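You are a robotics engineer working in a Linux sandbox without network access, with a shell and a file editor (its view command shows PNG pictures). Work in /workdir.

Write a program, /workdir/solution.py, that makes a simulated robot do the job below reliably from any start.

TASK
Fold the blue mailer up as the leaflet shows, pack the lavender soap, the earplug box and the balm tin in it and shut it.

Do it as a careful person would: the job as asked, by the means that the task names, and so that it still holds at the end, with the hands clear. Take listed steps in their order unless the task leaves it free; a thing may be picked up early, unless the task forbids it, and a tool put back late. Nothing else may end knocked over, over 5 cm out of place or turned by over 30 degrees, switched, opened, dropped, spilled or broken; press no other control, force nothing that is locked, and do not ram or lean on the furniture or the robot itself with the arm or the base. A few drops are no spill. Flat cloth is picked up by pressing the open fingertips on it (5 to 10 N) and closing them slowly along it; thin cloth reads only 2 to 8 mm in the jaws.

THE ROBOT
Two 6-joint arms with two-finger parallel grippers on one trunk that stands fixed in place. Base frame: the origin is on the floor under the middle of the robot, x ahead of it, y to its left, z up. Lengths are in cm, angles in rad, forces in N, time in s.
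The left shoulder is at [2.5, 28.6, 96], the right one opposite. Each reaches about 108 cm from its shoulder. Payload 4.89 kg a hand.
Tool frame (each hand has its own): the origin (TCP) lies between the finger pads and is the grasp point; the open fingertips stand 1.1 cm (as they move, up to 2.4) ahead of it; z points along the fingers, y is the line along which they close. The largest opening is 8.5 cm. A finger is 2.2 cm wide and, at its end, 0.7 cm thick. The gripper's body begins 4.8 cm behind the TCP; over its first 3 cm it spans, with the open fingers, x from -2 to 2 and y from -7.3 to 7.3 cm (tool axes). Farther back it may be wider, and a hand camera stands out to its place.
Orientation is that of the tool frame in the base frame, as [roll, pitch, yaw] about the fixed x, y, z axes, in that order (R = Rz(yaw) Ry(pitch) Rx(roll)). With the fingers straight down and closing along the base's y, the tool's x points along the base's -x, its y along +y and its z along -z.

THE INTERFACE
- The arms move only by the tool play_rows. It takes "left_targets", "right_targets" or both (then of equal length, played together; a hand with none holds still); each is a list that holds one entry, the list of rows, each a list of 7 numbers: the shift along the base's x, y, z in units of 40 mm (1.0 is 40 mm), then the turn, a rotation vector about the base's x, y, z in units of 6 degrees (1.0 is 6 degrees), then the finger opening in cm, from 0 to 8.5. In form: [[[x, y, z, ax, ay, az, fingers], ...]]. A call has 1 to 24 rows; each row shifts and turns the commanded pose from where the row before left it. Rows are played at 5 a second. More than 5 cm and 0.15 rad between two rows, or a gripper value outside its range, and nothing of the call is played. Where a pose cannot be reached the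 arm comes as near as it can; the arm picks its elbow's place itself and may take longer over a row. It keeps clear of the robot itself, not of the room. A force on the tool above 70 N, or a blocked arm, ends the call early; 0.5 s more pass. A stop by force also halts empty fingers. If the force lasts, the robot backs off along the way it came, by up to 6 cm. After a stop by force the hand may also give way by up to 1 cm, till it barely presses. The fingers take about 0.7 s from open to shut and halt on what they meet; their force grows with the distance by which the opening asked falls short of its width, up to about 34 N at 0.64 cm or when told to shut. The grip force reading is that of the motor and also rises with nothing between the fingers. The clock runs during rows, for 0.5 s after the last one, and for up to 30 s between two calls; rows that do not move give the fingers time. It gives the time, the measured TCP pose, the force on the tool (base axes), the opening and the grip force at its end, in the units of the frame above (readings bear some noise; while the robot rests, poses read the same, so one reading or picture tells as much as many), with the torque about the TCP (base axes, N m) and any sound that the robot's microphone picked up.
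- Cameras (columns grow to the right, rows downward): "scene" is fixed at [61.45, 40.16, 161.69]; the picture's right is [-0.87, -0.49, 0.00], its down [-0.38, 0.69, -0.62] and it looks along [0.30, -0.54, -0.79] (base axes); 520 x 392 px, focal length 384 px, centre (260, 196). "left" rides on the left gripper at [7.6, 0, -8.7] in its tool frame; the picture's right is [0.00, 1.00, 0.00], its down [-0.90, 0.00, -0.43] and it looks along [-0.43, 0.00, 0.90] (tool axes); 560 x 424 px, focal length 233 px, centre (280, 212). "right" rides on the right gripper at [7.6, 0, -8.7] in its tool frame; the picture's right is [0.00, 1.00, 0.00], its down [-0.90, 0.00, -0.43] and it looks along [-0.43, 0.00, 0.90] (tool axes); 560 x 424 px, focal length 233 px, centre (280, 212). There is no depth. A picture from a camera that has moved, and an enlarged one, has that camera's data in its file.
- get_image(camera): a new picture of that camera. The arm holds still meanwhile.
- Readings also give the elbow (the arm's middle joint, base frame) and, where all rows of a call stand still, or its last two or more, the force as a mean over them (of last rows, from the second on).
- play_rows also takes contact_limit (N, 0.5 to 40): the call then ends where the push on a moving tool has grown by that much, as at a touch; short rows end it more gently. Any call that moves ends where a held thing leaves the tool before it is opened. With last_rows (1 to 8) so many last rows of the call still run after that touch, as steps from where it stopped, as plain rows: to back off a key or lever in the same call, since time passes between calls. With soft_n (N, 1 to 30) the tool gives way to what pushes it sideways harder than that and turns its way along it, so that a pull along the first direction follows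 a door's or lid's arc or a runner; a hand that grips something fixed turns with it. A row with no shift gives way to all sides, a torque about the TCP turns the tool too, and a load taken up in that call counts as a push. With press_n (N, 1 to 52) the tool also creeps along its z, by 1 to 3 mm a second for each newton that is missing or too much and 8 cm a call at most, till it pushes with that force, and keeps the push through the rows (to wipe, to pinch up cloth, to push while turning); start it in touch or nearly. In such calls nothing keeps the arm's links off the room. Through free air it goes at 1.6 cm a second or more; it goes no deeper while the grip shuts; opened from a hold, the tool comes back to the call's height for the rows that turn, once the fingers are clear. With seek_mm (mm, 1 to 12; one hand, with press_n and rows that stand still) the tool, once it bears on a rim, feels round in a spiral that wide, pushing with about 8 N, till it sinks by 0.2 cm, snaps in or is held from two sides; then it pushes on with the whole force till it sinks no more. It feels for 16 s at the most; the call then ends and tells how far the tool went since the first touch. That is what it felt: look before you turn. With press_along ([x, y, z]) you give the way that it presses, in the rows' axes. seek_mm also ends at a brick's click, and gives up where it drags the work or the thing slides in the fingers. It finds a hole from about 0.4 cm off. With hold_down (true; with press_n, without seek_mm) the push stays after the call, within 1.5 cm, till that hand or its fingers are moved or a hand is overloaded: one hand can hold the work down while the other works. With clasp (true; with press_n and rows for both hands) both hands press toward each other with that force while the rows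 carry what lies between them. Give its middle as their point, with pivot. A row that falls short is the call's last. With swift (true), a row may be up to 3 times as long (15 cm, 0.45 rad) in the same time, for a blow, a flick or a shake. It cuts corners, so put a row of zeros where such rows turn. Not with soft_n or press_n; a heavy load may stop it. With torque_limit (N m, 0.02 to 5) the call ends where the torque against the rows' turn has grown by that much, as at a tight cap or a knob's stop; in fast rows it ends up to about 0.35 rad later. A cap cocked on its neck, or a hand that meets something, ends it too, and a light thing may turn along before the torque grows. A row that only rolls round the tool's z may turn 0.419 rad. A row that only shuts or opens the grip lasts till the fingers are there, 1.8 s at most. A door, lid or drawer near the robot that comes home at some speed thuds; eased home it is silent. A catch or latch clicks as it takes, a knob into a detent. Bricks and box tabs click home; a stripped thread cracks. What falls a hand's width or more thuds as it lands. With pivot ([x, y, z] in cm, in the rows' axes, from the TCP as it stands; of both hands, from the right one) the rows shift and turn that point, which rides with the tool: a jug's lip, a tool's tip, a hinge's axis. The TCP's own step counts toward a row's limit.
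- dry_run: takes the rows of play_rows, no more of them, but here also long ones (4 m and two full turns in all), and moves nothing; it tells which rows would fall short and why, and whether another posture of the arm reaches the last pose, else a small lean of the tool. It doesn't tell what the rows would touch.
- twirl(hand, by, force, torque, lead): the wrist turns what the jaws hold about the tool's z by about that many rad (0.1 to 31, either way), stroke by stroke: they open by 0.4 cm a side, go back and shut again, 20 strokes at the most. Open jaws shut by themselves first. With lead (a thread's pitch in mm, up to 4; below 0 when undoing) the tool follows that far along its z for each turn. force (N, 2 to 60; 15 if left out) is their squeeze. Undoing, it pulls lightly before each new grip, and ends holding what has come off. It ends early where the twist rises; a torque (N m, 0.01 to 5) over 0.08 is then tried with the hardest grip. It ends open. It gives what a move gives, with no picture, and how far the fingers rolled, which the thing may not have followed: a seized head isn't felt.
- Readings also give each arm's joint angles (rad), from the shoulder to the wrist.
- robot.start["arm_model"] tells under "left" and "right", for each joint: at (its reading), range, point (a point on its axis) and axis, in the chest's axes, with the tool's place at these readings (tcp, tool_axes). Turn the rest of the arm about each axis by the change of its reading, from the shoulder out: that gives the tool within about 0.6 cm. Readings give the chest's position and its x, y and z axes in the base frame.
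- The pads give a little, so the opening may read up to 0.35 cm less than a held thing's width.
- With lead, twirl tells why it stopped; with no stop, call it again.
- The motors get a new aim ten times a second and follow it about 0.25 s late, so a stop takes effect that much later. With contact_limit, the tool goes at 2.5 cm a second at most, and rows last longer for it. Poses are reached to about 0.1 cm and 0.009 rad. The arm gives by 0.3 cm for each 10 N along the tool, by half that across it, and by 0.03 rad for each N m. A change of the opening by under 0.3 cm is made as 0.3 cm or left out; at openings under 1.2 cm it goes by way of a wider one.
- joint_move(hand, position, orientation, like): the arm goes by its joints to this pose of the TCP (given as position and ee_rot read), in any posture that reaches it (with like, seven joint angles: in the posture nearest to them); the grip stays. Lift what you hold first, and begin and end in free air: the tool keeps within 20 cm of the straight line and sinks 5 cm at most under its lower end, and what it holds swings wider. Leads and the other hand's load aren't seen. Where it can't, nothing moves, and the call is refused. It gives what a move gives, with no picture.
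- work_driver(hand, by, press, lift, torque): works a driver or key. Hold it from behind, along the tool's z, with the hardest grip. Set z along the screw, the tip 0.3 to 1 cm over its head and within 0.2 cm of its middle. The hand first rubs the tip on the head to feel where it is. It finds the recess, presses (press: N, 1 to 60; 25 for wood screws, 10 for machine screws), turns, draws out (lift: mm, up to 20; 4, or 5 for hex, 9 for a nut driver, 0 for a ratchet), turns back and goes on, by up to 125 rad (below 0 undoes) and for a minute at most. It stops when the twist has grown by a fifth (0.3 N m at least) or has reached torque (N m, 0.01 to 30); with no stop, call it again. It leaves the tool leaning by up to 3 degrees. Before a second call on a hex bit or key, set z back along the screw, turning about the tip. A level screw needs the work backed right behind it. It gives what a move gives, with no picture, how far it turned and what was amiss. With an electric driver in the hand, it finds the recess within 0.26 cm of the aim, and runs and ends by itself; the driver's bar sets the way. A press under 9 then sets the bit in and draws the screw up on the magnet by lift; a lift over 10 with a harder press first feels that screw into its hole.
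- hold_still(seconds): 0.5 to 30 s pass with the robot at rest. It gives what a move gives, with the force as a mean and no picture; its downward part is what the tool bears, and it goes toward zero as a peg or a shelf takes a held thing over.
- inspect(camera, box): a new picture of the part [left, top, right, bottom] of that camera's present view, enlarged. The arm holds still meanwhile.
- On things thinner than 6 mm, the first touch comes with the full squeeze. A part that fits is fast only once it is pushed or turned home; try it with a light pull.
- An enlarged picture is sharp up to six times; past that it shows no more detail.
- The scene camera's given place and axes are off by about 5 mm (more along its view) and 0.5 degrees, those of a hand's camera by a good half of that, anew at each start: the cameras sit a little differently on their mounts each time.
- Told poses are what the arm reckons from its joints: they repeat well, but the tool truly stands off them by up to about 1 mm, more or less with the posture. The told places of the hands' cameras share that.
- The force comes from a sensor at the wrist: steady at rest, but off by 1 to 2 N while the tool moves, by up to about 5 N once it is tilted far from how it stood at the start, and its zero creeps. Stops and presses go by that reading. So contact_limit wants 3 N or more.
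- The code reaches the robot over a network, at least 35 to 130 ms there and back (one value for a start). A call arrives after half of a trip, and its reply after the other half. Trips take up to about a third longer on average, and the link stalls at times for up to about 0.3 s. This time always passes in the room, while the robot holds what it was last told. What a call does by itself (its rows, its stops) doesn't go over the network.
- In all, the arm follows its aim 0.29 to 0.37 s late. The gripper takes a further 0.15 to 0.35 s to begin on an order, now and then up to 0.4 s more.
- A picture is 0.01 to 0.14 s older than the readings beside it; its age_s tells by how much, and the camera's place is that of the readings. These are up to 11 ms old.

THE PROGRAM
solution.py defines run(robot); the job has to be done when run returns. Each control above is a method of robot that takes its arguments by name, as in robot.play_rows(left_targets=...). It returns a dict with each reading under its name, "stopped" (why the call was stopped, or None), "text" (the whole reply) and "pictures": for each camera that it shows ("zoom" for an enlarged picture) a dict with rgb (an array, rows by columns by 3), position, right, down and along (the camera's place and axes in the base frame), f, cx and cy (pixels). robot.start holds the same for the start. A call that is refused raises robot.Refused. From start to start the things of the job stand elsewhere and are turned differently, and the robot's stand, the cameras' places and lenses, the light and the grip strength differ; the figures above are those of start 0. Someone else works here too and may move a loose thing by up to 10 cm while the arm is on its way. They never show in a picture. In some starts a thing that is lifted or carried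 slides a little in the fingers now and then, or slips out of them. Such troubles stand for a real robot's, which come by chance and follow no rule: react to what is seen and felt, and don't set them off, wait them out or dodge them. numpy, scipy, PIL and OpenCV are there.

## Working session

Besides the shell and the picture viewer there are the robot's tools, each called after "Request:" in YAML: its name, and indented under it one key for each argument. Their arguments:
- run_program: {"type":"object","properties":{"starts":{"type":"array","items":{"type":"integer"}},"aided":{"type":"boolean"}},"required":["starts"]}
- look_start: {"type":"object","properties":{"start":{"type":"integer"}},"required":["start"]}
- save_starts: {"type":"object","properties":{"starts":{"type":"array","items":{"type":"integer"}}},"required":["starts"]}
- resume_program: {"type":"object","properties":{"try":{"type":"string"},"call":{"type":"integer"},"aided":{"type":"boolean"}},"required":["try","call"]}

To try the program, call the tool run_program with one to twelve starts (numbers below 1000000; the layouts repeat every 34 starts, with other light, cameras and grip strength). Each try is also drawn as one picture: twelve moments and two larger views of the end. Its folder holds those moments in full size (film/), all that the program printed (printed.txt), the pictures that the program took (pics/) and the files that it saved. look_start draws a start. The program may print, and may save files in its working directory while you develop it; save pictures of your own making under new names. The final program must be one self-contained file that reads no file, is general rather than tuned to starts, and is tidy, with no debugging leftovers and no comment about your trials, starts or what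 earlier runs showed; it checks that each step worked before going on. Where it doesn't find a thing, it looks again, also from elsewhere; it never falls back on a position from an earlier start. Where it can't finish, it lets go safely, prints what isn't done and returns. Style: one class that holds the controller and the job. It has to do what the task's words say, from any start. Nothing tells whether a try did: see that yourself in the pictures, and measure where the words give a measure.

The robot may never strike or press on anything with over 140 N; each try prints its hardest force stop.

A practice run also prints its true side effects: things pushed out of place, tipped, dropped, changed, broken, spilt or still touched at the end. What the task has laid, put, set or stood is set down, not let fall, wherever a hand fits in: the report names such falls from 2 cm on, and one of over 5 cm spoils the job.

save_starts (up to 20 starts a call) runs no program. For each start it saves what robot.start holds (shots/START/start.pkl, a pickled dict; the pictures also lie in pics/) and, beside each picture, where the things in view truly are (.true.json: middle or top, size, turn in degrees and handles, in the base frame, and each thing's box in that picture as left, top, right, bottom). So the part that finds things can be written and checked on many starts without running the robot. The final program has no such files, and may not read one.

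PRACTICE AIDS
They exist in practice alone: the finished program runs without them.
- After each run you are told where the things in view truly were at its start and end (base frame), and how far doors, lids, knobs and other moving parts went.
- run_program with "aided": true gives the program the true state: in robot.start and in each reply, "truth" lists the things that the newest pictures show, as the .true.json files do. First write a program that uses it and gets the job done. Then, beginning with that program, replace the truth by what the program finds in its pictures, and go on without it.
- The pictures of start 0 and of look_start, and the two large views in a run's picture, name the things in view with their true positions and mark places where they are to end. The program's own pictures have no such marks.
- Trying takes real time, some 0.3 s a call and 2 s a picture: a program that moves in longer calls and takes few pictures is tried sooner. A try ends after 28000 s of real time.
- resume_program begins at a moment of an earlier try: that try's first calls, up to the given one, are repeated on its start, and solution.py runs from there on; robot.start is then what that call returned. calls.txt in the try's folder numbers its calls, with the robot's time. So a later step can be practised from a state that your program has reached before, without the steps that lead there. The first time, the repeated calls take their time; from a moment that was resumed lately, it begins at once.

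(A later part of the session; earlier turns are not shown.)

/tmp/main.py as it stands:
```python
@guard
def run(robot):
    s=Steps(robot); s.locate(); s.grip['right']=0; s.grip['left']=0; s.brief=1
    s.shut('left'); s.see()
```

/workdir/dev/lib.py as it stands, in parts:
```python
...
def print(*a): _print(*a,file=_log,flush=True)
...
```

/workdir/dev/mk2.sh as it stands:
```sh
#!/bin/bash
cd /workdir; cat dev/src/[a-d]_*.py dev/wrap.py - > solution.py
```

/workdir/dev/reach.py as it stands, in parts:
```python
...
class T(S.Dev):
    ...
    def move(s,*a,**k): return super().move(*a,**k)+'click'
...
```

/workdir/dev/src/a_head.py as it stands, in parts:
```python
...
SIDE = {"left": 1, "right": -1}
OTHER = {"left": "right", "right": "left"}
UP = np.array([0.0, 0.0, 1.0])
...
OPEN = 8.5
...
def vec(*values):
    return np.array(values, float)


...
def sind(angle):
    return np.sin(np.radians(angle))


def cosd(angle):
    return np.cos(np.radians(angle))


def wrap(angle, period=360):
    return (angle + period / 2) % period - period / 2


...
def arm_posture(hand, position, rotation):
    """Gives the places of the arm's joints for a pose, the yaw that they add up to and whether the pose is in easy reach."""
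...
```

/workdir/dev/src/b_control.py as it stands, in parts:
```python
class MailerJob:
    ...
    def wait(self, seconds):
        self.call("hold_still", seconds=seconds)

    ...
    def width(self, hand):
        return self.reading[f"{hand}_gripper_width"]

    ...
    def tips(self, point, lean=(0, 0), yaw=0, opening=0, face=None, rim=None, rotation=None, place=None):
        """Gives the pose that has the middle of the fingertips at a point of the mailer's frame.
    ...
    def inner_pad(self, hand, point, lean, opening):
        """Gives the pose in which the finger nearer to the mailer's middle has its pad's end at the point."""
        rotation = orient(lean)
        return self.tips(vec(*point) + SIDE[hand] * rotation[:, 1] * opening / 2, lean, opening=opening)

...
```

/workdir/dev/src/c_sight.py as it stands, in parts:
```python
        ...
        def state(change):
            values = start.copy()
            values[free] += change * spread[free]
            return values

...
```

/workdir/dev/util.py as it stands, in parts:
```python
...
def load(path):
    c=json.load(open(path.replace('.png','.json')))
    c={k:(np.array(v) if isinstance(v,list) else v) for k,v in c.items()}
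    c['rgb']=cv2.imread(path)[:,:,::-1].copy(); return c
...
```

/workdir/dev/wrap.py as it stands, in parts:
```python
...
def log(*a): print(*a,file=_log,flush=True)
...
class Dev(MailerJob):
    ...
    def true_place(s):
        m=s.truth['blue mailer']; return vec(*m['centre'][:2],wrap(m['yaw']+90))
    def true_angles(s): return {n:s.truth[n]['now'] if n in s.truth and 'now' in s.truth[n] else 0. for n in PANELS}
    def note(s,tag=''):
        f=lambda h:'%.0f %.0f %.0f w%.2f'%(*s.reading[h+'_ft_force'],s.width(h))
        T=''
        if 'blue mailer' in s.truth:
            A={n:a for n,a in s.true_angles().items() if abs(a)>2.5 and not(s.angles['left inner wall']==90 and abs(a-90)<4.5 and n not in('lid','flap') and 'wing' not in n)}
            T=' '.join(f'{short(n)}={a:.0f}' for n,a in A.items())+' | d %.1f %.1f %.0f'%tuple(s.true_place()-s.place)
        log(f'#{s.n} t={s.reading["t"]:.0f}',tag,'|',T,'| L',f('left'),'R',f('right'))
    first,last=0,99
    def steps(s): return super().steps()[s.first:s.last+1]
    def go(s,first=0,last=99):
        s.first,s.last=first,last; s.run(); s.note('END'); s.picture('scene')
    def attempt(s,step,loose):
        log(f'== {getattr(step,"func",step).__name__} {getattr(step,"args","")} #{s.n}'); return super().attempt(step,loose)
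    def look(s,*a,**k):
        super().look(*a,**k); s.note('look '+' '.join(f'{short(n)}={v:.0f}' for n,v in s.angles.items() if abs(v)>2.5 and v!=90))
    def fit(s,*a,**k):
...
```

```bash
cd /workdir && sed -n '/drawn down/,$p' runs/037_start7/log.txt | cut -c1-200 | sed 's/; the commanded pose is now the measured one//' | head -75
```

```text
#83 t=173 drawn down | FW=86 BW=87 LFE=92 LBE=92 | d 0.0 -0.0 -0 | L -7 2 18 w0.32 R -0 1 20 w8.57
   share 0.93
#86 t=179 look FW=87 BW=86 L=3 | FW=86 BW=87 LFE=92 LBE=92 | d -0.0 0.2 -0 | L -6 2 18 w0.32 R -3 4 -1 w0.00
#88 t=188 ear over | FW=86 BW=87 LFE=92 LBE=92 RFE=172 | d 0.2 0.2 1 | L -3 2 18 w0.32 R -2 2 -1 w0.00
#92 t=202 ear over | FW=86 BW=87 LFE=92 LBE=91 RFE=99 RBE=172 | d -0.0 0.1 -1 | L -2 0 17 w0.32 R -5 4 -0 w0.00
   share 0.94
#96 t=213 look FW=87 BW=86 L=3 RFE=110 RBE=110 | FW=86 BW=87 LFE=92 LBE=91 RFE=99 RBE=100 | d -0.0 0.2 -0 | L -2 1 18 w0.32 R -3 4 -1 w0.00
#98 t=222 side up | FW=86 BW=87 LFE=92 LBE=92 RFE=99 RBE=100 ROW=90 | d 0.2 0.2 1 | L -1 0 17 w0.32 R -1 3 -1 w0.00
#100 t=227 eased | FW=85 BW=86 LFE=91 LBE=92 RFE=99 RBE=100 ROW=87 RWT=3 RIW=3 | d 0.1 0.1 1 | L 0 1 0 w0.32 R -1 1 0 w6.99
#101 t=232 rolled | FW=85 BW=86 LFE=90 LBE=90 RFE=94 RBE=94 ROW=90 RWT=94 RIW=54 | d 0.1 -0.0 1 | L -0 0 -0 w0.29 R 0 2 2 w3.33
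#102 t=237 astride | FW=83 BW=84 LFE=92 LBE=92 RFE=90 RBE=89 ROW=90 RWT=80 RIW=100 | d 0.1 0.1 1 | L -0 0 0 w0.32 R -0 0 0 w1.01
   #103 None heard: click
#103 t=239 seated | FW=84 BW=84 LFE=92 LBE=92 RFE=89 RBE=89 ROW=90 RWT=87 RIW=92 | d 0.1 0.1 1 | L 0 1 -0 w0.32 R -2 -0 10 w1.31
#104 t=241 squeezed | FW=85 BW=86 LFE=93 LBE=94 RFE=89 RBE=89 ROW=90 RWT=89 RIW=92 | d 0.1 0.3 1 | L -0 2 0 w0.32 R 0 -4 10 w1.01
== lock_left_side  #106
   share 0.90
#108 t=249 look FW=87 BW=86 L=3 | FW=87 BW=87 LFE=93 LBE=94 RFE=89 RBE=89 ROW=90 RWT=89 RIW=92 | d -0.1 0.1 -1 | L -2 0 -2 w0.00 R 1 -0 11 w0.97
#110 t=258 side up | FW=88 BW=88 LFE=93 LBE=94 LOW=90 RFE=90 RBE=90 ROW=90 RWT=89 RIW=91 | d 0.1 0.1 -2 | L -3 8 -1 w0.00 R 2 -4 10 w0.97
   #112 stopped in row 19 (left hand): the held thing left the tool 
#113 t=266 rolled | FW=88 BW=88 LFE=93 LBE=93 LOW=90 LWT=99 LIW=49 RFE=89 RBE=89 ROW=90 RWT=90 RIW=91 | d -0.1 0.1 -2 | L -1 -1 2 w3.19 R 0 2 0 w0.91
#114 t=272 astride | FW=88 BW=88 LFE=90 LBE=90 LOW=90 LWT=69 LIW=110 RFE=90 RBE=90 ROW=90 RWT=90 RIW=91 | d -0.1 0.1 -2 | L -3 4 10 w1.08 R 1 1 -1 w0.91
#115 t=274 seated | FW=88 BW=88 LFE=90 LBE=90 LOW=90 LWT=70 LIW=109 RFE=90 RBE=90 ROW=90 RWT=90 RIW=91 | d -0.1 0.1 -2 | L -2 3 14 w1.44 R -1 -0 -1 w0.91
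#116 t=275 squeezed | FW=88 BW=88 LFE=90 LBE=90 LOW=90 LWT=69 LIW=109 RFE=90 RBE=90 ROW=90 RWT=90 RIW=91 | d 0.0 -0.0 -2 | L -3 8 18 w1.12 R -1 -3 1 w0.91
#116 t=275 astride | FW=88 BW=88 LFE=90 LBE=90 LOW=90 LWT=69 LIW=109 RFE=90 RBE=90 ROW=90 RWT=90 RIW=91 | d 0.0 -0.0 -2 | L -3 8 18 w1.12 R -1 -3 1 w0.91
#117 t=278 seated | FW=88 BW=88 LFE=90 LBE=90 LOW=90 LWT=70 LIW=109 RFE=90 RBE=90 ROW=90 RWT=90 RIW=91 | d -0.1 -0.0 -2 | L -3 5 14 w1.41 R 0 -1 -1 w0.91
#118 t=279 squeezed | FW=88 BW=88 LFE=90 LBE=90 LOW=90 LWT=69 LIW=109 RFE=90 RBE=90 ROW=90 RWT=90 RIW=91 | d 0.0 -0.0 -2 | L -3 10 18 w1.12 R -1 -4 0 w0.91
#118 t=279 astride | FW=88 BW=88 LFE=90 LBE=90 LOW=90 LWT=69 LIW=109 RFE=90 RBE=90 ROW=90 RWT=90 RIW=91 | d 0.0 -0.0 -2 | L -3 10 18 w1.12 R -1 -4 0 w0.91
#119 t=282 seated | FW=88 BW=88 LFE=90 LBE=90 LOW=90 LWT=70 LIW=109 RFE=90 RBE=90 ROW=90 RWT=90 RIW=91 | d -0.1 0.1 -2 | L -4 5 14 w1.44 R 1 -1 -1 w0.91
#120 t=284 squeezed | FW=88 BW=88 LFE=90 LBE=90 LOW=90 LWT=69 LIW=109 RFE=90 RBE=90 ROW=90 RWT=90 RIW=91 | d 0.0 -0.0 -2 | L -1 9 15 w1.12 R 1 -4 -0 w0.91
#120 t=284 astride | FW=88 BW=88 LFE=90 LBE=90 LOW=90 LWT=69 LIW=109 RFE=90 RBE=90 ROW=90 RWT=90 RIW=91 | d 0.0 -0.0 -2 | L -1 9 15 w1.12 R 1 -4 -0 w0.91
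#121 t=286 seated | FW=88 BW=88 LFE=90 LBE=90 LOW=90 LWT=70 LIW=109 RFE=90 RBE=90 ROW=90 RWT=90 RIW=91 | d -0.1 -0.0 -2 | L -4 6 14 w1.44 R 1 -2 -1 w0.91
#122 t=288 squeezed | FW=88 BW=88 LFE=90 LBE=90 LOW=90 LWT=69 LIW=109 RFE=90 RBE=90 ROW=90 RWT=90 RIW=91 | d 0.0 -0.1 -2 | L -2 8 14 w1.16 R 2 -5 0 w0.91
#122 t=288 TROUBLE the left tab doesn't click | FW=88 BW=88 LFE=90 LBE=90 LOW=90 LWT=69 LIW=109 RFE=90 RBE=90 ROW=90 RWT=90 RIW=91 | d 0.0 -0.1 -2 | L -2 8 14 w1.16 R 2 -5 0 w0.91
   share 0.95
#131 t=305 look FW=87 BW=86 L=3 LOW=113 LWT=7 LIW=7 | FW=88 BW=88 LFE=90 LBE=90 LOW=90 LWT=77 LIW=102 RFE=89 RBE=89 ROW=90 RWT=90 RIW=90 | d -0.0 0.1 -0 | L -2 -0 -2 w0.00 R -3 4 -0 w0.00
#133 t=310 confirm 64/84 | FW=88 BW=88 LFE=90 LBE=90 LOW=90 LWT=77 LIW=102 RFE=89 RBE=89 ROW=90 RWT=90 RIW=90 | d -0.0 0.1 -0 | L -2 0 -2 w0.00 R 0 0 0 w3.00
   share 0.91
#137 t=315 look FW=87 BW=86 L=3 LOW=113 LWT=7 LIW=7 | FW=88 BW=88 LFE=90 LBE=90 LOW=90 LWT=77 LIW=102 RFE=90 RBE=90 ROW=90 RWT=90 RIW=91 | d -0.1 -0.1 -1 | L -2 0 -1 w0.00 R 0 1 0 w0.97
#139 t=324 side up | FW=88 BW=88 LFE=90 LBE=90 LOW=90 LWT=78 LIW=102 RFE=90 RBE=90 ROW=90 RWT=90 RIW=91 | d -0.2 -0.3 -1 | L -2 4 0 w0.00 R 0 -2 -0 w0.97
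#141 t=331 rolled | FW=88 BW=88 LFE=90 LBE=90 LOW=90 LWT=78 LIW=101 RFE=90 RBE=90 ROW=90 RWT=90 RIW=91 | d -0.2 -0.2 -1 | L 0 0 0 w3.33 R 0 1 0 w0.97
#142 t=335 astride | FW=88 BW=88 LFE=90 LBE=90 LOW=90 LWT=80 LIW=100 RFE=90 RBE=90 ROW=90 RWT=90 RIW=91 | d -0.2 -0.1 -1 | L -1 -1 0 w0.97 R 0 2 0 w0.97
   #143 None heard: click
#143 t=337 seated | FW=89 BW=88 LFE=90 LBE=90 LOW=90 LWT=86 LIW=93 RFE=90 RBE=90 ROW=90 RWT=90 RIW=91 | d -0.2 -0.2 -1 | L -2 1 10 w1.27 R 1 1 0 w0.97
#144 t=339 squeezed | FW=89 BW=88 LFE=90 LBE=90 LOW=90 LWT=88 LIW=92 RFE=90 RBE=90 ROW=90 RWT=90 RIW=91 | d -0.2 -0.2 -1 | L -4 6 12 w1.01 R 2 -2 0 w0.97
== pack ('lavender soap',) #144
   share 0.93
#157 t=360 look FW=87 BW=86 L=3 |  | d -0.0 0.0 -0 | L -3 -0 -2 w0.00 R -3 4 -1 w0.00
#160 t=367 lavender soap seen [91.92 12.3  13.54] |  | d -0.0 0.0 -0 | L -0 1 1 w7.24 R -3 3 -1 w0.00
#162 t=368 lavender soap seen [91.84 12.31 13.45] |  | d -0.0 0.0 -0 | L -0 0 0 w7.24 R -3 3 -1 w0.00
   #164 stopped in row 10 (left hand): touch; the commanded pose now lies on the row's line, as far along as the tool got 
#164 t=372 ground 1.11 |  | d -0.0 0.0 -0 | L -0 0 2 w7.24 R -3 4 -0 w0.00
#166 t=376 gripped |  | d -0.0 0.0 -0 | L 0 0 -0 w4.81 R -3 4 -1 w0.00
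   share 0.94
#170 t=382 look FW=87 BW=86 L=3 |  | d -0.1 0.3 0 | L 1 0 -0 w4.81 R -3 4 -1 w0.00
   #173 stopped in row 8 (left hand): touch; the commanded pose now lies on the row's line, as far along as the tool got 
#173 t=391 down |  | d -0.1 0.3 0 | L -0 0 0 w4.81 R -3 3 -0 w0.00
#178 t=400 in tray [70.26 -4.43 -0.56] |  | d -0.1 0.3 0 | L -2 -0 -1 w0.00 R -3 3 0 w0.00
   share 0.93
#181 t=401 look FW=87 BW=86 L=3 |  | d -0.1 0.1 -0 | L -2 -0 -2 w0.00 R -3 3 -0 w0.00
== pack ('earplug box',) #181
#184 t=406 earplug box seen [93.98  3.75 12.74] |  | d -0.1 0.1 -0 | L -0 1 0 w6.00 R -3 3 -1 w0.00
#186 t=408 earplug box seen [93.88  3.73 12.22] |  | d -0.1 0.1 -0 | L -0 0 0 w6.00 R -3 3 -0 w0.00
   #188 stopped in row 8 (left hand): touch; the commanded pose now lies on the row's line, as far along as the tool got 
#188 t=412 ground 1.20 |  | d 0.0 -0.1 -1 | L -0 1 1 w6.00 R -3 3 -0 w0.00
#190 t=415 gripped |  | d 0.0 -0.1 -1 | L -2 1 2 w3.55 R -3 3 -1 w0.00
#191 t=416 TROUBLE the earplug box has slipped out |  | d 0.0 -0.1 -1 | L -0 1 -0 w3.55 R -3 3 -0 w0.00
   share 0.94
#197 t=425 look FW=87 BW=86 L=3 |  | d -0.1 0.1 -0 | L -2 0 -2 w0.00 R -3 3 -1 w0.00
#200 t=433 in tray None |  | d -0.1 0.1 -0 | L -2 1 -2 w0.00 R -3 3 -0 w0.00
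#200 t=433 in tray None |  | d -0.1 0.1 -0 | L -2 1 -2 w0.00 R -3 3 -0 w0.00
#206 t=443 earplug box seen [93.94  3.75 12.21] |  | d -0.1 0.1 -0 | L -0 1 0 w6.00 R -0 1 -0 w0.00
#208 t=444 earplug box seen [93.82  3.78 12.98] |  | d -0.1 0.1 -0 | L -0 1 1 w6.00 R -0 1 -0 w0.00
   #210 stopped in row 9 (left hand): touch; the commanded pose now lies on the row's line, as far along as the tool got 
#210 t=448 ground 1.22 |  | d -0.1 0.1 -0 | L -0 1 1 w6.00 R -0 1 0 w0.00
#212 t=451 TROUBLE the earplug box isn't between the fingers |  | d -0.1 0.1 -0 | L -0 1 -0 w3.55 R -0 1 0 w0.00
```

```bash
cd /workdir && for s in 10 23 33; do echo "-- $s"; sed -n '/side up/,/== pack/p' runs/037_start$s/log.txt | grep -v "share\|stopped in row" | cut -c1-170 | sed 's/; the commanded pose is now the measured one//' | head -22; done
```

```text
-- 10
#108 t=233 side up | FW=89 BW=89 LFE=90 LBE=90 RFE=100 RBE=100 ROW=90 | d 0.2 0.3 1 | L -1 -1 15 w0.31 R 1 -1 -1 w0.00
#110 t=238 eased | FW=89 BW=89 LFE=90 LBE=90 RFE=100 RBE=100 ROW=88 RWT=4 RIW=3 | d 0.1 0.1 -0 | L 0 1 -1 w0.27 R -1 -1 1 w7.06
#111 t=242 rolled | FW=88 BW=89 LFE=90 LBE=90 RFE=95 RBE=95 ROW=90 RWT=99 RIW=48 | d 0.1 0.1 -0 | L -0 -1 -0 w0.27 R -0 0 2 w3.20
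#112 t=246 astride | FW=87 BW=86 LFE=87 LBE=87 RFE=89 RBE=89 ROW=89 RWT=88 RIW=78 | d 0.1 -0.1 -0 | L -0 -2 -0 w0.31 R -1 5 12 w2.30
#113 t=248 seated | FW=86 BW=85 LFE=88 LBE=88 RFE=90 RBE=90 ROW=90 RWT=72 RIW=101 | d 0.1 -0.0 -0 | L -1 -1 -0 w0.31 R 1 -1 13 w1.72
#114 t=251 squeezed | FW=86 BW=85 LFE=92 LBE=92 RFE=90 RBE=90 ROW=90 RWT=71 RIW=109 | d 0.1 0.3 -0 | L -0 2 -0 w0.31 R -2 -5 12 w0.97
#114 t=251 astride | FW=86 BW=85 LFE=92 LBE=92 RFE=90 RBE=90 ROW=90 RWT=71 RIW=109 | d 0.1 0.3 -0 | L -0 2 -0 w0.31 R -2 -5 12 w0.97
   #115 None heard: click
#115 t=253 seated | FW=86 BW=86 LFE=91 LBE=91 RFE=90 RBE=90 ROW=90 RWT=86 RIW=93 | d 0.1 0.2 -0 | L 0 1 -0 w0.31 R -3 -2 9 w1.36
#116 t=255 squeezed | FW=86 BW=86 LFE=92 LBE=93 RFE=89 RBE=89 ROW=90 RWT=88 RIW=92 | d 0.1 0.4 1 | L -0 2 -0 w0.31 R -0 -6 8 w1.01
== lock_left_side  #118
#120 t=262 look FW=92 BW=86 | FW=87 BW=87 LFE=93 LBE=93 RFE=89 RBE=89 ROW=90 RWT=88 RIW=92 | d 0.0 0.0 0 | L 1 -0 0 w0.00 R 0 -2 8 w0.97
#122 t=272 side up | FW=88 BW=88 LFE=93 LBE=93 LOW=90 RFE=90 RBE=90 ROW=90 RWT=88 RIW=92 | d 0.5 -0.1 -3 | L -1 2 -2 w0.00 R 2 -2 8 w1.01
#124 t=278 rolled | FW=88 BW=88 LFE=92 LBE=92 LOW=90 LWT=98 LIW=47 RFE=89 RBE=89 ROW=90 RWT=88 RIW=92 | d 0.2 0.0 -1 | L -1 -1 2 w3.35 R 1 0 9 w0.94
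#125 t=284 astride | FW=88 BW=88 LFE=90 LBE=90 LOW=90 LWT=70 LIW=106 RFE=89 RBE=89 ROW=90 RWT=88 RIW=92 | d 0.2 0.0 -1 | L -2 -1 6 w1.36 R 1 0 8 w0.94
#126 t=286 seated | FW=88 BW=88 LFE=90 LBE=90 LOW=90 LWT=71 LIW=106 RFE=89 RBE=89 ROW=90 RWT=88 RIW=92 | d 0.1 0.0 -1 | L -3 4 10 w1.40 R -0 -0 8 w0.94
#127 t=287 squeezed | FW=88 BW=88 LFE=90 LBE=90 LOW=90 LWT=70 LIW=108 RFE=90 RBE=90 ROW=90 RWT=88 RIW=92 | d 0.2 0.0 -1 | L -3 6 11 w1.25 R 2 -1 9 w0.94
#127 t=287 astride | FW=88 BW=88 LFE=90 LBE=90 LOW=90 LWT=70 LIW=108 RFE=90 RBE=90 ROW=90 RWT=88 RIW=92 | d 0.2 0.0 -1 | L -3 6 11 w1.25 R 2 -1 9 w0.94
#128 t=290 seated | FW=88 BW=88 LFE=90 LBE=90 LOW=90 LWT=70 LIW=108 RFE=90 RBE=90 ROW=90 RWT=88 RIW=92 | d 0.1 0.0 -1 | L -2 2 10 w1.36 R 1 -1 8 w0.94
#129 t=291 squeezed | FW=88 BW=88 LFE=90 LBE=90 LOW=90 LWT=70 LIW=109 RFE=90 RBE=90 ROW=90 RWT=88 RIW=92 | d 0.2 0.0 -1 | L -4 7 14 w1.17 R -2 -2 9 w0.94
#129 t=291 astride | FW=88 BW=88 LFE=90 LBE=90 LOW=90 LWT=70 LIW=109 RFE=90 RBE=90 ROW=90 RWT=88 RIW=92 | d 0.2 0.0 -1 | L -4 7 14 w1.17 R -2 -2 9 w0.94
#130 t=294 seated | FW=88 BW=88 LFE=90 LBE=90 LOW=90 LWT=70 LIW=106 RFE=89 RBE=89 ROW=90 RWT=89 RIW=92 | d 0.2 0.0 -1 | L -2 1 8 w1.44 R 2 0 8 w0.94
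-- 23
#108 t=240 side up | FW=86 BW=88 LFE=91 LBE=91 RFE=99 RBE=98 ROW=88 | d 0.4 0.2 3 | L -1 -2 15 w0.32 R -2 1 0 w0.00
#110 t=245 eased | FW=86 BW=88 LFE=91 LBE=91 RFE=99 RBE=98 ROW=86 RWT=4 RIW=3 | d 0.5 0.1 2 | L -2 -2 1 w0.32 R -1 0 1 w7.01
#111 t=249 rolled | FW=85 BW=88 LFE=90 LBE=91 RFE=92 RBE=92 ROW=90 RWT=96 RIW=53 | d 0.4 0.1 1 | L -1 -3 1 w0.32 R -1 2 3 w3.36
#112 t=254 astride | FW=85 BW=88 LFE=90 LBE=90 RFE=90 RBE=90 ROW=90 RWT=77 RIW=103 | d 0.4 0.0 1 | L -2 -3 1 w0.29 R -1 3 0 w0.96
   #113 None heard: click
#113 t=256 seated | FW=85 BW=88 LFE=90 LBE=90 RFE=90 RBE=90 ROW=90 RWT=85 RIW=94 | d 0.4 0.1 1 | L -2 -0 1 w0.29 R -2 0 8 w1.28
#114 t=258 squeezed | FW=85 BW=88 LFE=91 LBE=91 RFE=90 RBE=90 ROW=90 RWT=86 RIW=94 | d 0.4 0.2 1 | L -1 -0 1 w0.32 R -1 -2 8 w0.96
== lock_left_side  #116
#118 t=266 look FW=87 BW=88 L=3 | FW=88 BW=88 LFE=91 LBE=91 RFE=89 RBE=89 ROW=90 RWT=86 RIW=94 | d 0.0 -0.2 -1 | L 2 -1 1 w0.00 R -3 -0 8 w0.93
#120 t=275 side up | FW=88 BW=88 LFE=91 LBE=91 LOW=88 RFE=90 RBE=90 ROW=90 RWT=86 RIW=94 | d 0.4 -0.3 -2 | L -3 0 -1 w0.00 R 1 -0 6 w0.96
#122 t=282 rolled | FW=88 BW=88 LFE=91 LBE=91 LOW=90 LWT=100 LIW=52 RFE=90 RBE=90 ROW=90 RWT=86 RIW=94 | d 0.2 -0.2 -1 | L -1 -3 3 w3.26 R -1 1 6 w0.93
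#123 t=287 astride | FW=88 BW=88 LFE=90 LBE=90 LOW=90 LWT=70 LIW=110 RFE=90 RBE=90 ROW=90 RWT=86 RIW=94 | d 0.2 -0.1 -1 | L -3 -7 8 w0.93 R 0 2 7 w0.93
   #124 None heard: click
#124 t=289 seated | FW=89 BW=88 LFE=90 LBE=90 LOW=90 LWT=87 LIW=93 RFE=90 RBE=90 ROW=90 RWT=86 RIW=94 | d 0.2 -0.1 -1 | L -4 -2 10 w1.31 R -0 2 6 w0.93
#125 t=291 squeezed | FW=89 BW=88 LFE=90 LBE=90 LOW=90 LWT=88 LIW=92 RFE=90 RBE=90 ROW=90 RWT=87 RIW=94 | d 0.2 -0.2 -1 | L -2 4 11 w0.96 R -1 0 9 w0.93
== pack ('lavender soap',) #125
-- 33
#88 t=212 side up | FW=88 BW=88 LFE=90 LBE=90 RFE=98 RBE=96 ROW=90 | d 0.3 -0.0 1 | L 1 1 17 w0.32 R 2 0 1 w0.00
#90 t=217 eased | FW=88 BW=88 LFE=90 LBE=90 RFE=98 RBE=96 ROW=86 RWT=4 RIW=3 | d 0.3 -0.0 0 | L 0 1 -0 w0.28 R 0 -0 1 w7.04
#91 t=221 rolled | FW=88 BW=88 LFE=90 LBE=90 RFE=90 RBE=90 ROW=89 RWT=98 RIW=53 | d 0.2 -0.0 0 | L 0 -1 0 w0.28 R 0 1 3 w3.32
#92 t=226 astride | FW=87 BW=88 LFE=90 LBE=90 RFE=90 RBE=90 ROW=90 RWT=70 RIW=110 | d 0.2 -0.0 0 | L 1 -1 0 w0.28 R 0 3 6 w0.92
   #93 None heard: click
#93 t=228 seated | FW=87 BW=88 LFE=90 LBE=90 RFE=90 RBE=90 ROW=90 RWT=90 RIW=90 | d 0.2 0.1 0 | L 1 1 1 w0.28 R -2 -0 13 w1.32
#94 t=230 squeezed | FW=87 BW=88 LFE=90 LBE=90 RFE=90 RBE=90 ROW=90 RWT=90 RIW=90 | d 0.2 0.1 0 | L 1 2 1 w0.28 R -3 -4 15 w0.92
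== lock_left_side  #96
#98 t=238 look FW=90 BW=87 L=3 | FW=88 BW=88 LFE=90 LBE=90 RFE=89 RBE=89 ROW=90 RWT=90 RIW=90 | d -0.0 -0.4 -1 | L -2 -1 -3 w0.00 R -0 0 13 w0.92
#100 t=248 side up | FW=88 BW=88 LFE=90 LBE=90 LOW=89 RFE=90 RBE=90 ROW=90 RWT=91 RIW=90 | d -0.0 -0.4 -1 | L -1 1 -2 w0.00 R 1 0 12 w0.92
#102 t=254 rolled | FW=88 BW=88 LFE=90 LBE=90 LOW=89 LWT=98 LIW=54 RFE=89 RBE=89 ROW=90 RWT=91 RIW=90 | d -0.0 -0.4 -1 | L 1 -1 2 w3.32 R 1 -0 12 w0.92
#103 t=259 astride | FW=88 BW=88 LFE=90 LBE=90 LOW=90 LWT=77 LIW=104 RFE=89 RBE=89 ROW=90 RWT=91 RIW=90 | d -0.0 -0.3 -1 | L -0 -7 4 w0.92 R -0 2 15 w0.92
   #104 None heard: click
#104 t=261 seated | FW=88 BW=88 LFE=90 LBE=90 LOW=90 LWT=87 LIW=92 RFE=89 RBE=89 ROW=90 RWT=91 RIW=90 | d -0.0 -0.3 -1 | L -3 1 10 w1.32 R 2 2 12 w0.92
#105 t=263 squeezed | FW=89 BW=88 LFE=90 LBE=90 LOW=90 LWT=88 LIW=92 RFE=89 RBE=89 ROW=90 RWT=91 RIW=90 | d -0.0 -0.4 -1 | L -1 2 8 w0.96 R 2 1 12 w0.92
== pack ('lavender soap',) #105
```

```bash
cd /workdir && python3 - <<'P'
import re
s=open('dev/wrap.py').read()
if 'def tab(' not in s:
    s=s.replace("    first,last=0,99","""    def tab(s,hand,tag=''):
        A=s.true_angles(); a,b,c=(A[f'{hand} {n}'] for n in('outer wall','wall top','inner wall'))
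        v=8.3+7.8*cosd(a)+0.6*cosd(a+b)+7.85*cosd(a+b+c); z=0.15+7.8*sind(a)+0.6*sind(a+b)+7.85*sind(a+b+c)
        f=lambda h:'%.0f %.0f %.0f w%.2f g%.0f'%(*s.reading[h+'_ft_force'],s.width(h),s.reading[h+'_grip_force'])
        log(f'#{s.n} {tag} OW {a:.1f} WT {b:.1f} IW {c:.1f} tab v{v:.2f} z{z:.2f} FW {A["front wall"]:.1f} BW {A["back wall"]:.1f} |',f(hand),'| other',f(OTHER[hand]),'| d %.2f %.2f %.1f'%tuple(s.true_place()-s.place))
    first,last=0,99""")
    open('dev/wrap.py','w').write(s)
P
cat > dev/state.py <<'P'
import sys,pickle
run,k=sys.argv[1],int(sys.argv[2])
d=pickle.load(open(f'/workdir/runs/{run}/shot{k:03d}.pkl','rb'))
L=lambda a:[round(float(x),4) for x in a]
print('def run(robot):\n    s=Dev(robot)')
print(f'    s.place=vec(*{L(d["place"])}); s.edge={float(d["edge"])}; s.angles={ {n:round(float(a),1) for n,a in d["angles"].items()} }; s.stack={d.get("stack",5.5)}')
print(f'    s.mounts={{h:vec(*m) for h,m in { {h:L(m) for h,m in d["mounts"].items()} }.items()}}')
print(f'    s.goods={{h:vec(*m) for h,m in { {h:L(m) for h,m in d["goods"].items()} }.items()}}')
P
ls runs/037_start7/*.pkl | sed -n 25,34p; sed -n 106,115p runs/037_start7/calls.txt
(python3 dev/state.py 037_start7 131 ; cat <<'E'
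    s.place=vec(*PLACE)
    hand='left'
    s.aim['right']=(*s.aim['right'][:2],0); s.aim['left']=(*s.aim['left'][:2],3.3)
    def jaws(v, height, opening):
        return s.inner_pad(hand, (-1, SIDE[hand] * v, height), (-5, 0), opening)
    def astride(height, opening):
        return s.tips((-1,SIDE[hand]*(8.47-max(opening,0.9)/2),height),(-5,0),opening=opening)
    s.wait(0.5); s.tab(hand,'start')
    for stop in [(3, 3.3), (2, 3), (1.6, 2.5), (1.6, 2), (1.6, 1.5), (1.6, 1),(1.6,0.3),(1.6,1.4),(1.6,0.3),(1.6,1.3),(1.0,1.3),(0.7,1.3),(0.4,1.3),(0.4,0.3),(0.4,1.4),(1.6,1.4),(1.6,2.2),(2.6,2.2)]:
        s.move({hand:[astride(*stop)]*3},1); s.tab(hand,str(stop))
E
) > /tmp/main.py
python3 - <<'P'
import pickle
d=pickle.load(open('/workdir/runs/037_start7/shot108.pkl','rb'))
m=open('/tmp/main.py').read().replace('PLACE',str([round(float(x),3) for x in d['place']]))
open('/tmp/main.py','w').write(m); print(d['place'], d['reading']['left_grip_force'], d['reading']['right_grip_force'])
P
dev/mk2.sh < /tmp/main.py
```

```text
runs/037_start7/shot062.pkl
runs/037_start7/shot064.pkl
runs/037_start7/shot086.pkl
runs/037_start7/shot096.pkl
runs/037_start7/shot108.pkl
runs/037_start7/shot130.pkl
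runs/037_start7/shot131.pkl
runs/037_start7/shot133.pkl
runs/037_start7/shot137.pkl
runs/037_start7/shot156.pkl
106 244.2 s play_rows
107 248.8 s play_rows
108 248.9 s get_image
109 253.8 s play_rows
110 257.7 s play_rows
111 260.2 s play_rows
112 265.4 s play_rows
113 266.3 s play_rows
114 271.6 s play_rows
115 273.5 s play_rows
[ 65.41774762 -11.37334388  -0.65429654] 16.4 16.9
```

Request:
resume_program:
  try: "037_start7"
  call: 113
  aided: true

```text
start 7: the program ran to its end; ended at 296 s after 19 calls; force stops 0; side effects: post right side is still touched; post right roll is still touched; post right inner is still touched; post left side is still touched; picture: runs/038_start7/film.png
truly, at the start (base frame, cm): blue mailer middle [72.3, -20.1, 74.1], turned -65.0 degrees; lavender soap middle [91.8, 12.3, 75.8], turned -166.0 degrees; blue mailer inside top [72.7, -19.9, 74.3], turned -65.0 degrees; earplug box middle [93.9, 3.8, 75.7], turned -166.0 degrees; balm tin middle [87.1, -51.3, 75.7], turned 51.0 degrees; blue mailer right front ear middle [68.6, -33.1, 74.1], turned to -0.0 degrees (shut 90.0, open 0.0); blue mailer front wall middle [64.2, -23.8, 74.1], turned to 0.0 degrees (shut 90.0, open 0.0); blue mailer left inner wall middle [63.8, -1.5, 74.2], turned to -0.0 degrees (shut 90.0, open 0.0); blue mailer right outer wall middle [77.4, -31.2, 74.1], turned to -0.0 degrees (shut 90.0, open 0.0); blue mailer right wall top middle [79.2, -35.0, 74.1], turned to 0.0 degrees (shut 90.0, open 0.0); blue mailer right inner wall middle [80.9, -38.7, 74.1], turned to 0.0 degrees (shut 90.0, open 0.0); blue mailer left wall top middle [65.5, -5.2, 74.2], turned to 0.0 degrees (shut 90.0, open 0.0); blue mailer left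 outer wall middle [67.2, -9.0, 74.2], turned to 0.0 degrees (shut 90.0, open 0.0); blue mailer left back ear middle [76.1, -7.0, 74.1], turned to 0.0 degrees (shut 90.0, open 0.0); blue mailer left front ear middle [60.0, -14.4, 74.1], turned to -0.0 degrees (shut 90.0, open 0.0); blue mailer left lid wing middle [84.2, -3.6, 74.1], turned to 0.0 degrees (shut 90.0, open 0.0)
truly, at the end (base frame, cm): blue mailer middle [65.7, -11.1, 74.4], turned -91.0 degrees; lavender soap middle [91.8, 12.3, 75.8], turned -166.0 degrees; blue mailer inside top [66.1, -11.1, 74.5], turned -91.0 degrees; earplug box middle [93.9, 3.8, 75.7], turned -166.0 degrees; balm tin middle [87.1, -51.3, 75.7], turned 51.0 degrees; blue mailer left inner wall middle [65.7, -3.5, 78.4], turned to 86.2 degrees (shut 90.0, open 0.0); blue mailer right outer wall middle [65.6, -19.4, 78.1], turned to 90.3 degrees (shut 90.0, open 0.0); blue mailer right inner wall middle [65.6, -18.8, 78.2], turned to 90.8 degrees (shut 90.0, open 0.0); blue mailer left front ear middle [62.8, -3.2, 78.2], turned to 91.0 degrees (shut 90.0, open 0.0); blue mailer right front ear middle [62.6, -19.1, 77.9], turned to 89.9 degrees (shut 90.0, open 0.0); blue mailer left outer wall middle [65.7, -2.8, 78.4], turned to 90.3 degrees (shut 90.0, open 0.0); blue mailer left wall top middle [65.7, -3.3, 82.2], turned to 93.2 degrees (shut 90.0, open 0.0); blue mailer right back ear middle [68.5, -19.2, 78.0], turned to 89.9 degrees (shut 90.0, open 0.0); blue mailer left back ear middle [68.7, -3.2, 78.3], turned to 91.0 degrees (shut 90.0, open 0.0); blue mailer right wall top middle [65.5, -19.1, 81.9], turned to 89.6 degrees (shut 90.0, open 0.0); blue mailer front wall middle [60.4, -11.1, 78.2], turned to 89.1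 degrees (shut 90.0, open 0.0)
truly, parts that move: blue mailer right front ear turns from 90 (shut) to 0 (open) degrees: -0 at the start, -1.3 to 172 on the way, 89.9 at the end; blue mailer front wall turns from 90 (shut) to 0 (open) degrees: 0 at the start, -6.6 to 135.1 on the way, 89.1 at the end; blue mailer left inner wall turns from 90 (shut) to 0 (open) degrees: -0 at the start, -0 to 109.7 on the way, 86.2 at the end; blue mailer right outer wall turns from 90 (shut) to 0 (open) degrees: -0 at the start, -0 to 90.3 on the way, 90.3 at the end; blue mailer right wall top turns from 90 (shut) to 0 (open) degrees: 0 at the start, 0 to 93.8 on the way, 89.6 at the end; blue mailer right inner wall turns from 90 (shut) to 0 (open) degrees: 0 at the start, 0 to 99.6 on the way, 90.8 at the end; blue mailer left wall top turns from 90 (shut) to 0 (open) degrees: 0 at the start, 0 to 99.3 on the way, 93.2 at the end; blue mailer left outer wall turns from 90 (shut) to 0 (open) degrees: 0 at the start, 0 to 90.4 on the way, 90.3 at the end
```

```bash
cd /workdir && cat dev/p.sh; dev/p.sh | cut -c1-170; python3 - <<'P'
import pickle,glob
for r in sorted(glob.glob('/workdir/runs/037_*')):
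    out=[]
    for f in sorted(glob.glob(r+'/shot*.pkl')):
        d=pickle.load(open(f,'rb'))['reading']
        for h in('left','right'):
            w=d[h+'_gripper_width']; 
            if 0.2<w<7.0 or (w<0.2 and len(out)<2): out.append((round(w,2),d[h+'_grip_force']))
    print(r[-10:],out[:2],sorted(set(out[2:]))[:40])
P
```

```text
#!/bin/bash
d=$(ls -d /workdir/runs/* | sort -t/ -k4 -n | tail -1); cat $(find $d -name log.txt)
#1 start OW 90.3 WT 99.2 IW 48.8 tab v3.54 z1.17 FW 88.0 BW 0.0 | -0 -1 2 w3.19 g1 | other 0 2 -0 w0.91 g17 | d 0.18 0.37 -0.3
#2 (3, 3.3) OW 90.4 WT 99.3 IW 53.6 tab v4.13 z0.84 FW 88.0 BW 0.0 | 1 5 4 w3.36 g3 | other 0 -3 -1 w0.91 g17 | d 0.18 0.27 -0.3
#3 (2, 3) OW 90.4 WT 99.3 IW 59.7 tab v4.89 z0.50 FW 88.1 BW 0.0 | -1 6 6 w3.12 g3 | other 0 -3 0 w0.91 g17 | d 0.18 0.27 -0.3
#4 (1.6, 2.5) OW 90.4 WT 95.7 IW 66.5 tab v5.30 z0.40 FW 88.1 BW 0.0 | 2 3 9 w2.83 g8 | other 0 -3 0 w0.91 g18 | d 0.18 0.27 -0.3
#5 (1.6, 2) OW 90.4 WT 85.9 IW 79.7 tab v5.75 z0.37 FW 88.1 BW 0.0 | -1 0 8 w2.49 g12 | other -0 -2 0 w0.91 g17 | d 0.18 0.27 -0.3
#6 (1.6, 1.5) OW 89.9 WT 76.8 IW 93.7 tab v6.42 z0.35 FW 88.1 BW 0.0 | -1 1 9 w1.96 g12 | other 1 -2 -2 w0.91 g17 | d 0.18 0.27 -0.3
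#7 (1.6, 1) OW 90.1 WT 69.4 IW 107.0 tab v7.25 z0.32 FW 88.1 BW 0.0 | 0 3 9 w1.31 g8 | other -2 -2 3 w0.91 g17 | d 0.18 0.27 -0.3
#8 (1.6, 0.3) OW 90.3 WT 70.4 IW 109.7 tab v7.75 z0.30 FW 88.1 BW 0.0 | -0 5 7 w0.91 g16 | other -1 -5 1 w0.91 g17 | d 0.18 0.17 -0.3
#9 (1.6, 1.4) OW 90.3 WT 79.2 IW 100.1 tab v7.61 z0.21 FW 88.1 BW 0.0 | -0 5 0 w1.48 g2 | other 0 -3 0 w0.91 g17 | d 0.18 0.27 -0.3
   #10 None heard: click
#10 (1.6, 0.3) OW 90.3 WT 80.0 IW 100.2 tab v7.74 z0.20 FW 88.4 BW 0.0 | 1 6 2 w0.91 g15 | other -0 -4 0 w0.91 g17 | d 0.28 0.17 -0.3
#11 (1.6, 1.3) OW 90.3 WT 80.1 IW 99.2 tab v7.61 z0.20 FW 88.9 BW 0.0 | 1 5 0 w1.37 g2 | other -1 -4 0 w0.91 g17 | d 0.18 0.27 -0.3
#12 (1.0, 1.3) OW 90.3 WT 80.3 IW 99.1 tab v7.63 z0.20 FW 89.0 BW 0.0 | 0 6 4 w1.41 g3 | other -0 -3 0 w0.91 g17 | d 0.18 0.27 -0.3
#13 (0.7, 1.3) OW 90.3 WT 81.9 IW 97.5 tab v7.62 z0.18 FW 89.0 BW 0.0 | -1 5 8 w1.41 g3 | other -1 -4 0 w0.91 g17 | d 0.18 0.27 -0.3
#14 (0.4, 1.3) OW 90.3 WT 89.1 IW 90.3 tab v7.62 z0.11 FW 89.0 BW 0.0 | -2 5 14 w1.41 g4 | other -1 -4 -0 w0.91 g16 | d 0.18 0.27 -0.3
#15 (0.4, 0.3) OW 89.7 WT 90.3 IW 90.1 tab v7.75 z0.10 FW 89.1 BW 0.0 | -1 7 13 w0.97 g18 | other -1 -4 1 w0.91 g17 | d 0.18 0.17 -0.3
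#16 (0.4, 1.4) OW 90.3 WT 93.4 IW 86.0 tab v7.62 z0.06 FW 89.1 BW 0.0 | -2 7 12 w1.41 g0 | other -2 -6 2 w0.91 g17 | d 0.18 0.17 -0.3
#17 (1.6, 1.4) OW 90.3 WT 93.4 IW 86.0 tab v7.62 z0.06 FW 89.1 BW 0.0 | 1 4 -3 w1.48 g2 | other -1 -4 1 w0.91 g17 | d 0.28 0.27 -0.3
#18 (1.6, 2.2) OW 90.3 WT 93.4 IW 86.0 tab v7.62 z0.06 FW 89.1 BW 0.0 | 0 6 -2 w2.28 g3 | other -0 -5 1 w0.91 g16 | d 0.28 0.27 -0.3
#19 (2.6, 2.2) OW 90.3 WT 93.2 IW 86.2 tab v7.62 z0.06 FW 89.1 BW 0.0 | 0 4 -2 w2.28 g2 | other -0 -3 2 w0.91 g16 | d 0.28 0.27 -0.3
37_start10 [(0.0, 18.8), (0.0, 18.0)] [(0.27, 18.5), (0.31, 18.5), (0.97, 15.3), (0.97, 22.0), (0.97, 22.6), (0.97, 22.7), (0.97, 22.8), (0.97, 23.2), (3.0, 0.0), (3.0, 0.1), (3.55, 9.0), (4.25, 18.1), (4.8, 17.7), (6.01, 0.0), (6.01, 0.1), (6.28, 0.0), (6.28, 0.1), (6.32, 0.0), (6.36, 0.0), (6.71, 0.0), (6.71, 0.1)]
37_start11 [(0.0, 31.6), (0.0, 30.2)] []
37_start23 [(0.0, 32.4), (0.0, 33.0)] [(0.29, 35.5), (0.29, 36.0), (0.93, 27.6), (0.96, 40.1), (0.96, 40.3), (0.96, 40.6), (0.96, 40.7), (0.96, 40.8), (3.01, 0.1), (3.52, 11.4), (4.32, 18.4), (4.8, 19.7), (6.05, 0.0), (6.05, 0.1), (6.34, 0.0), (6.34, 0.1), (6.72, 0.0), (6.72, 0.1)]
37_start29 [(0.0, 18.7), (0.0, 19.2)] [(0.32, 19.6), (0.32, 19.8)]
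37_start33 [(0.0, 34.8), (0.0, 31.1)] [(0.28, 38.3), (0.28, 38.6), (0.92, 32.2), (0.96, 43.3), (0.96, 43.4), (0.96, 43.6), (0.96, 43.7), (3.0, 0.0), (3.52, 16.1), (4.2, 16.4), (6.0, 0.1), (6.28, 0.0), (6.28, 0.1), (6.68, 0.0), (6.72, 0.0), (6.72, 0.1)]
037_start7 [(0.0, 16.4), (0.0, 17.3)] [(0.32, 16.3), (0.32, 16.7), (0.97, 16.9), (0.97, 20.6), (3.0, 0.0), (4.81, 19.8), (6.0, 0.0), (6.0, 0.1)]
```

```bash
cd /workdir
sed -n '/pack (.balm/,/crease_flap/p' runs/037_start33/log.txt | cut -c1-170 | head -30
(python3 dev/state.py 037_start11 32 ; cat <<'E'
    def holder(u, height):
        return s.tips((u, 0, height), (-54, 0), opening=OPEN, face=UP)
    def slider(v, height):
        return s.tips((26, v, height), (0, -52), -90, face=UP)
    log(s.place, s.reading['left_joint angles'], s.reading['right_joint angles'])
    for h,j in s.robot.start['arm_model'].items() if 'arm_model' in s.robot.start else []:
        log(h,[x['range'] for x in (j['joints'] if 'joints' in j else j)])
    log(arm_posture('left',*holder(-9.7,8)[:2]), arm_posture('right',*slider(-11,8)[:2]))
    try: s.move({"left": [holder(-9.7, 8)], "right": [slider(-11, 8)]})
    except RuntimeError as e: log(s.reading['text'])
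E
) > /tmp/main.py; dev/mk2.sh < /tmp/main.py
```

```text
== pack ('balm tin',) #166
#169 t=369 balm tin seen [ 88.96 -54.02 -89.42] |  | d 0.1 -0.1 -1 | L -2 -0 -3 w0.00 R 0 0 1 w6.72
#171 t=371 balm tin seen [ 89.04 -53.99 -54.31] |  | d 0.1 -0.1 -1 | L -2 -1 -3 w0.00 R 0 0 2 w6.72
   #173 stopped in row 9 (right hand): touch; the commanded pose now lies on the row's line, as far along as the tool got 
#173 t=374 ground 1.08 |  | d 0.1 -0.1 -1 | L -2 -1 -3 w0.00 R -0 -0 2 w6.72
#175 t=378 gripped |  | d 0.1 -0.1 -1 | L -2 -0 -3 w0.00 R 0 0 1 w4.24
   #177 stopped in row 6 (right hand): the held thing left the tool; the commanded pose is now the measured one 
#178 t=383 TROUBLE the balm tin has slipped out |  | d 0.1 -0.1 -1 | L -2 -1 -3 w0.00 R 0 0 1 w3.96
   share 0.87
#184 t=392 look FW=90 BW=87 L=3 |  | d 0.1 -0.2 -1 | L -2 -1 -3 w0.00 R 4 -0 -0 w0.00
#187 t=400 in tray None |  | d 0.1 -0.2 -1 | L -3 -1 -3 w0.00 R 4 0 -0 w0.00
#187 t=400 in tray None |  | d 0.1 -0.2 -1 | L -3 -1 -3 w0.00 R 4 0 -0 w0.00
#193 t=407 balm tin seen [ 86.47 -45.64 -89.92] |  | d 0.1 -0.2 -1 | L -0 0 -0 w0.00 R -0 0 1 w6.68
#195 t=409 balm tin seen [ 86.27 -45.68  34.23] |  | d 0.1 -0.2 -1 | L 0 0 -0 w0.00 R -0 0 1 w6.68
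   #197 stopped in row 10 (right hand): touch; the commanded pose now lies on the row's line, as far along as the tool got 
#197 t=413 ground 0.70 |  | d 0.1 -0.2 -1 | L 0 -0 -0 w0.00 R -0 0 3 w6.68
#199 t=416 gripped |  | d 0.1 -0.2 -1 | L -0 0 -0 w0.00 R -0 0 1 w4.20
   share 0.83
#203 t=424 look FW=90 BW=87 L=3 |  | d 0.0 -0.3 -2 | L -2 -0 -3 w0.00 R 0 0 1 w4.20
   #206 stopped in row 4 (right hand): touch; the commanded pose now lies on the row's line, as far along as the tool got 
#206 t=431 down |  | d 0.0 -0.3 -2 | L -2 -0 -3 w0.00 R 1 -0 2 w4.20
#211 t=440 in tray [71.07 -3.55 46.24] |  | d 0.0 -0.3 -2 | L -3 0 -3 w0.00 R 3 0 -1 w0.00
   share 0.88
#214 t=441 look FW=90 BW=87 L=3 |  | d 0.1 -0.1 -1 | L -3 -0 -3 w0.00 R 3 0 -0 w0.00
== crease_flap  #214
```

Request:
resume_program:
  try: "037_start11"
  call: 32

```text
start 11: the program crashed; ended at 48 s after 0 calls; force stops 0; side effects: none; picture: runs/039_start11/film.png
truly, at the start (base frame, cm): blue mailer middle [72.5, -37.4, 74.1], turned -41.0 degrees; lavender soap middle [74.5, -5.7, 75.8], turned -17.0 degrees; blue mailer inside top [72.8, -37.1, 74.3], turned -41.0 degrees; earplug box middle [77.1, 2.7, 75.7], turned -17.0 degrees; balm tin middle [73.9, -70.7, 75.7], turned -139.0 degrees; blue mailer left front ear middle [59.0, -37.3, 74.1], turned to -0.0 degrees (shut 90.0, open 0.0); blue mailer front wall middle [66.6, -44.2, 74.1], turned to 0.0 degrees (shut 90.0, open 0.0); blue mailer left wall top middle [60.2, -26.6, 74.2], turned to 0.0 degrees (shut 90.0, open 0.0); blue mailer left inner wall middle [57.1, -24.0, 74.2], turned to -0.0 degrees (shut 90.0, open 0.0); blue mailer left outer wall middle [63.4, -29.4, 74.2], turned to 0.0 degrees (shut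 90.0, open 0.0); blue mailer right front ear middle [74.4, -50.9, 74.1], turned to -0.0 degrees (shut 90.0, open 0.0); blue mailer left back ear middle [70.6, -24.0, 74.1], turned to 0.0 degrees (shut 90.0, open 0.0)
truly, at the end (base frame, cm): blue mailer middle [60.1, -33.3, 74.2], turned -89.0 degrees; lavender soap middle [74.5, -5.7, 75.8], turned -17.0 degrees; blue mailer inside top [60.5, -33.3, 74.3], turned -89.0 degrees; earplug box middle [77.1, 2.7, 75.7], turned -17.0 degrees; balm tin middle [73.9, -70.7, 75.7], turned -139.0 degrees; blue mailer left inner wall middle [59.9, -12.8, 74.2], turned to -0.0 degrees (shut 90.0, open 0.0); blue mailer right inner wall middle [60.4, -53.8, 74.2], turned to 0.3 degrees (shut 90.0, open 0.0); blue mailer left wall top middle [59.9, -16.9, 74.2], turned to 0.1 degrees (shut 90.0, open 0.0); blue mailer right wall top middle [60.3, -49.7, 74.2], turned to 0.3 degrees (shut 90.0, open 0.0); blue mailer right outer wall middle [60.3, -45.5, 74.2], turned to 0.0 degrees (shut 90.0, open 0.0); blue mailer left outer wall middle [60.0, -21.1, 74.2], turned to 0.0 degrees (shut 90.0, open 0.0); long cork mat middle [75.8, -1.7, 74.4], turned 73.0 degrees; small cork mat middle [73.9, -70.7, 74.4], turned -49.0 degrees; blue mailer right front ear middle [51.4, -43.7, 74.2], turned to 0.0 degrees (shut 90.0, open 0.0); blue mailer left front ear middle [51.2, -23.1, 74.2], turned to 0.0 degrees (shut 90.0, open 0.0); blue mailer left back ear middle [68.9, -22.9, 74.2], turned to 0.0 degrees (shut 90.0, open 0.0)
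truly, parts that move: blue mailer left front ear turns from 90 (shut) to 0 (open) degrees: -0 at the start, -0 to -0 on the way, 0 at the end; blue mailer front wall turns from 90 (shut) to 0 (open) degrees: 0 at the start, 0 to 0 on the way, 0 at the end; blue mailer left wall top turns from 90 (shut) to 0 (open) degrees: 0 at the start, 0 to 0.1 on the way, 0.1 at the end; blue mailer left inner wall turns from 90 (shut) to 0 (open) degrees: -0 at the start, -0 to -0 on the way, -0 at the end; blue mailer left outer wall turns from 90 (shut) to 0 (open) degrees: 0 at the start, 0 to 0 on the way, 0 at the end; blue mailer right front ear turns from 90 (shut) to 0 (open) degrees: -0 at the start, -0 to -0 on the way, 0 at the end; blue mailer left back ear turns from 90 (shut) to 0 (open) degrees: 0 at the start, 0 to 0 on the way, 0 at the end; blue mailer left lid wing turns from 90 (shut) to 0 (open) degrees: 0 at the start, 0 to 0 on the way, 0 at the end
Traceback (most recent call last):
  File "solution.py", line 1289, in run
    log(h,[x['range'] for x in (j['joints'] if 'joints' in j else j)])
           ~^^^^^^^^^
TypeError: string indices must be integers, not 'str'
```

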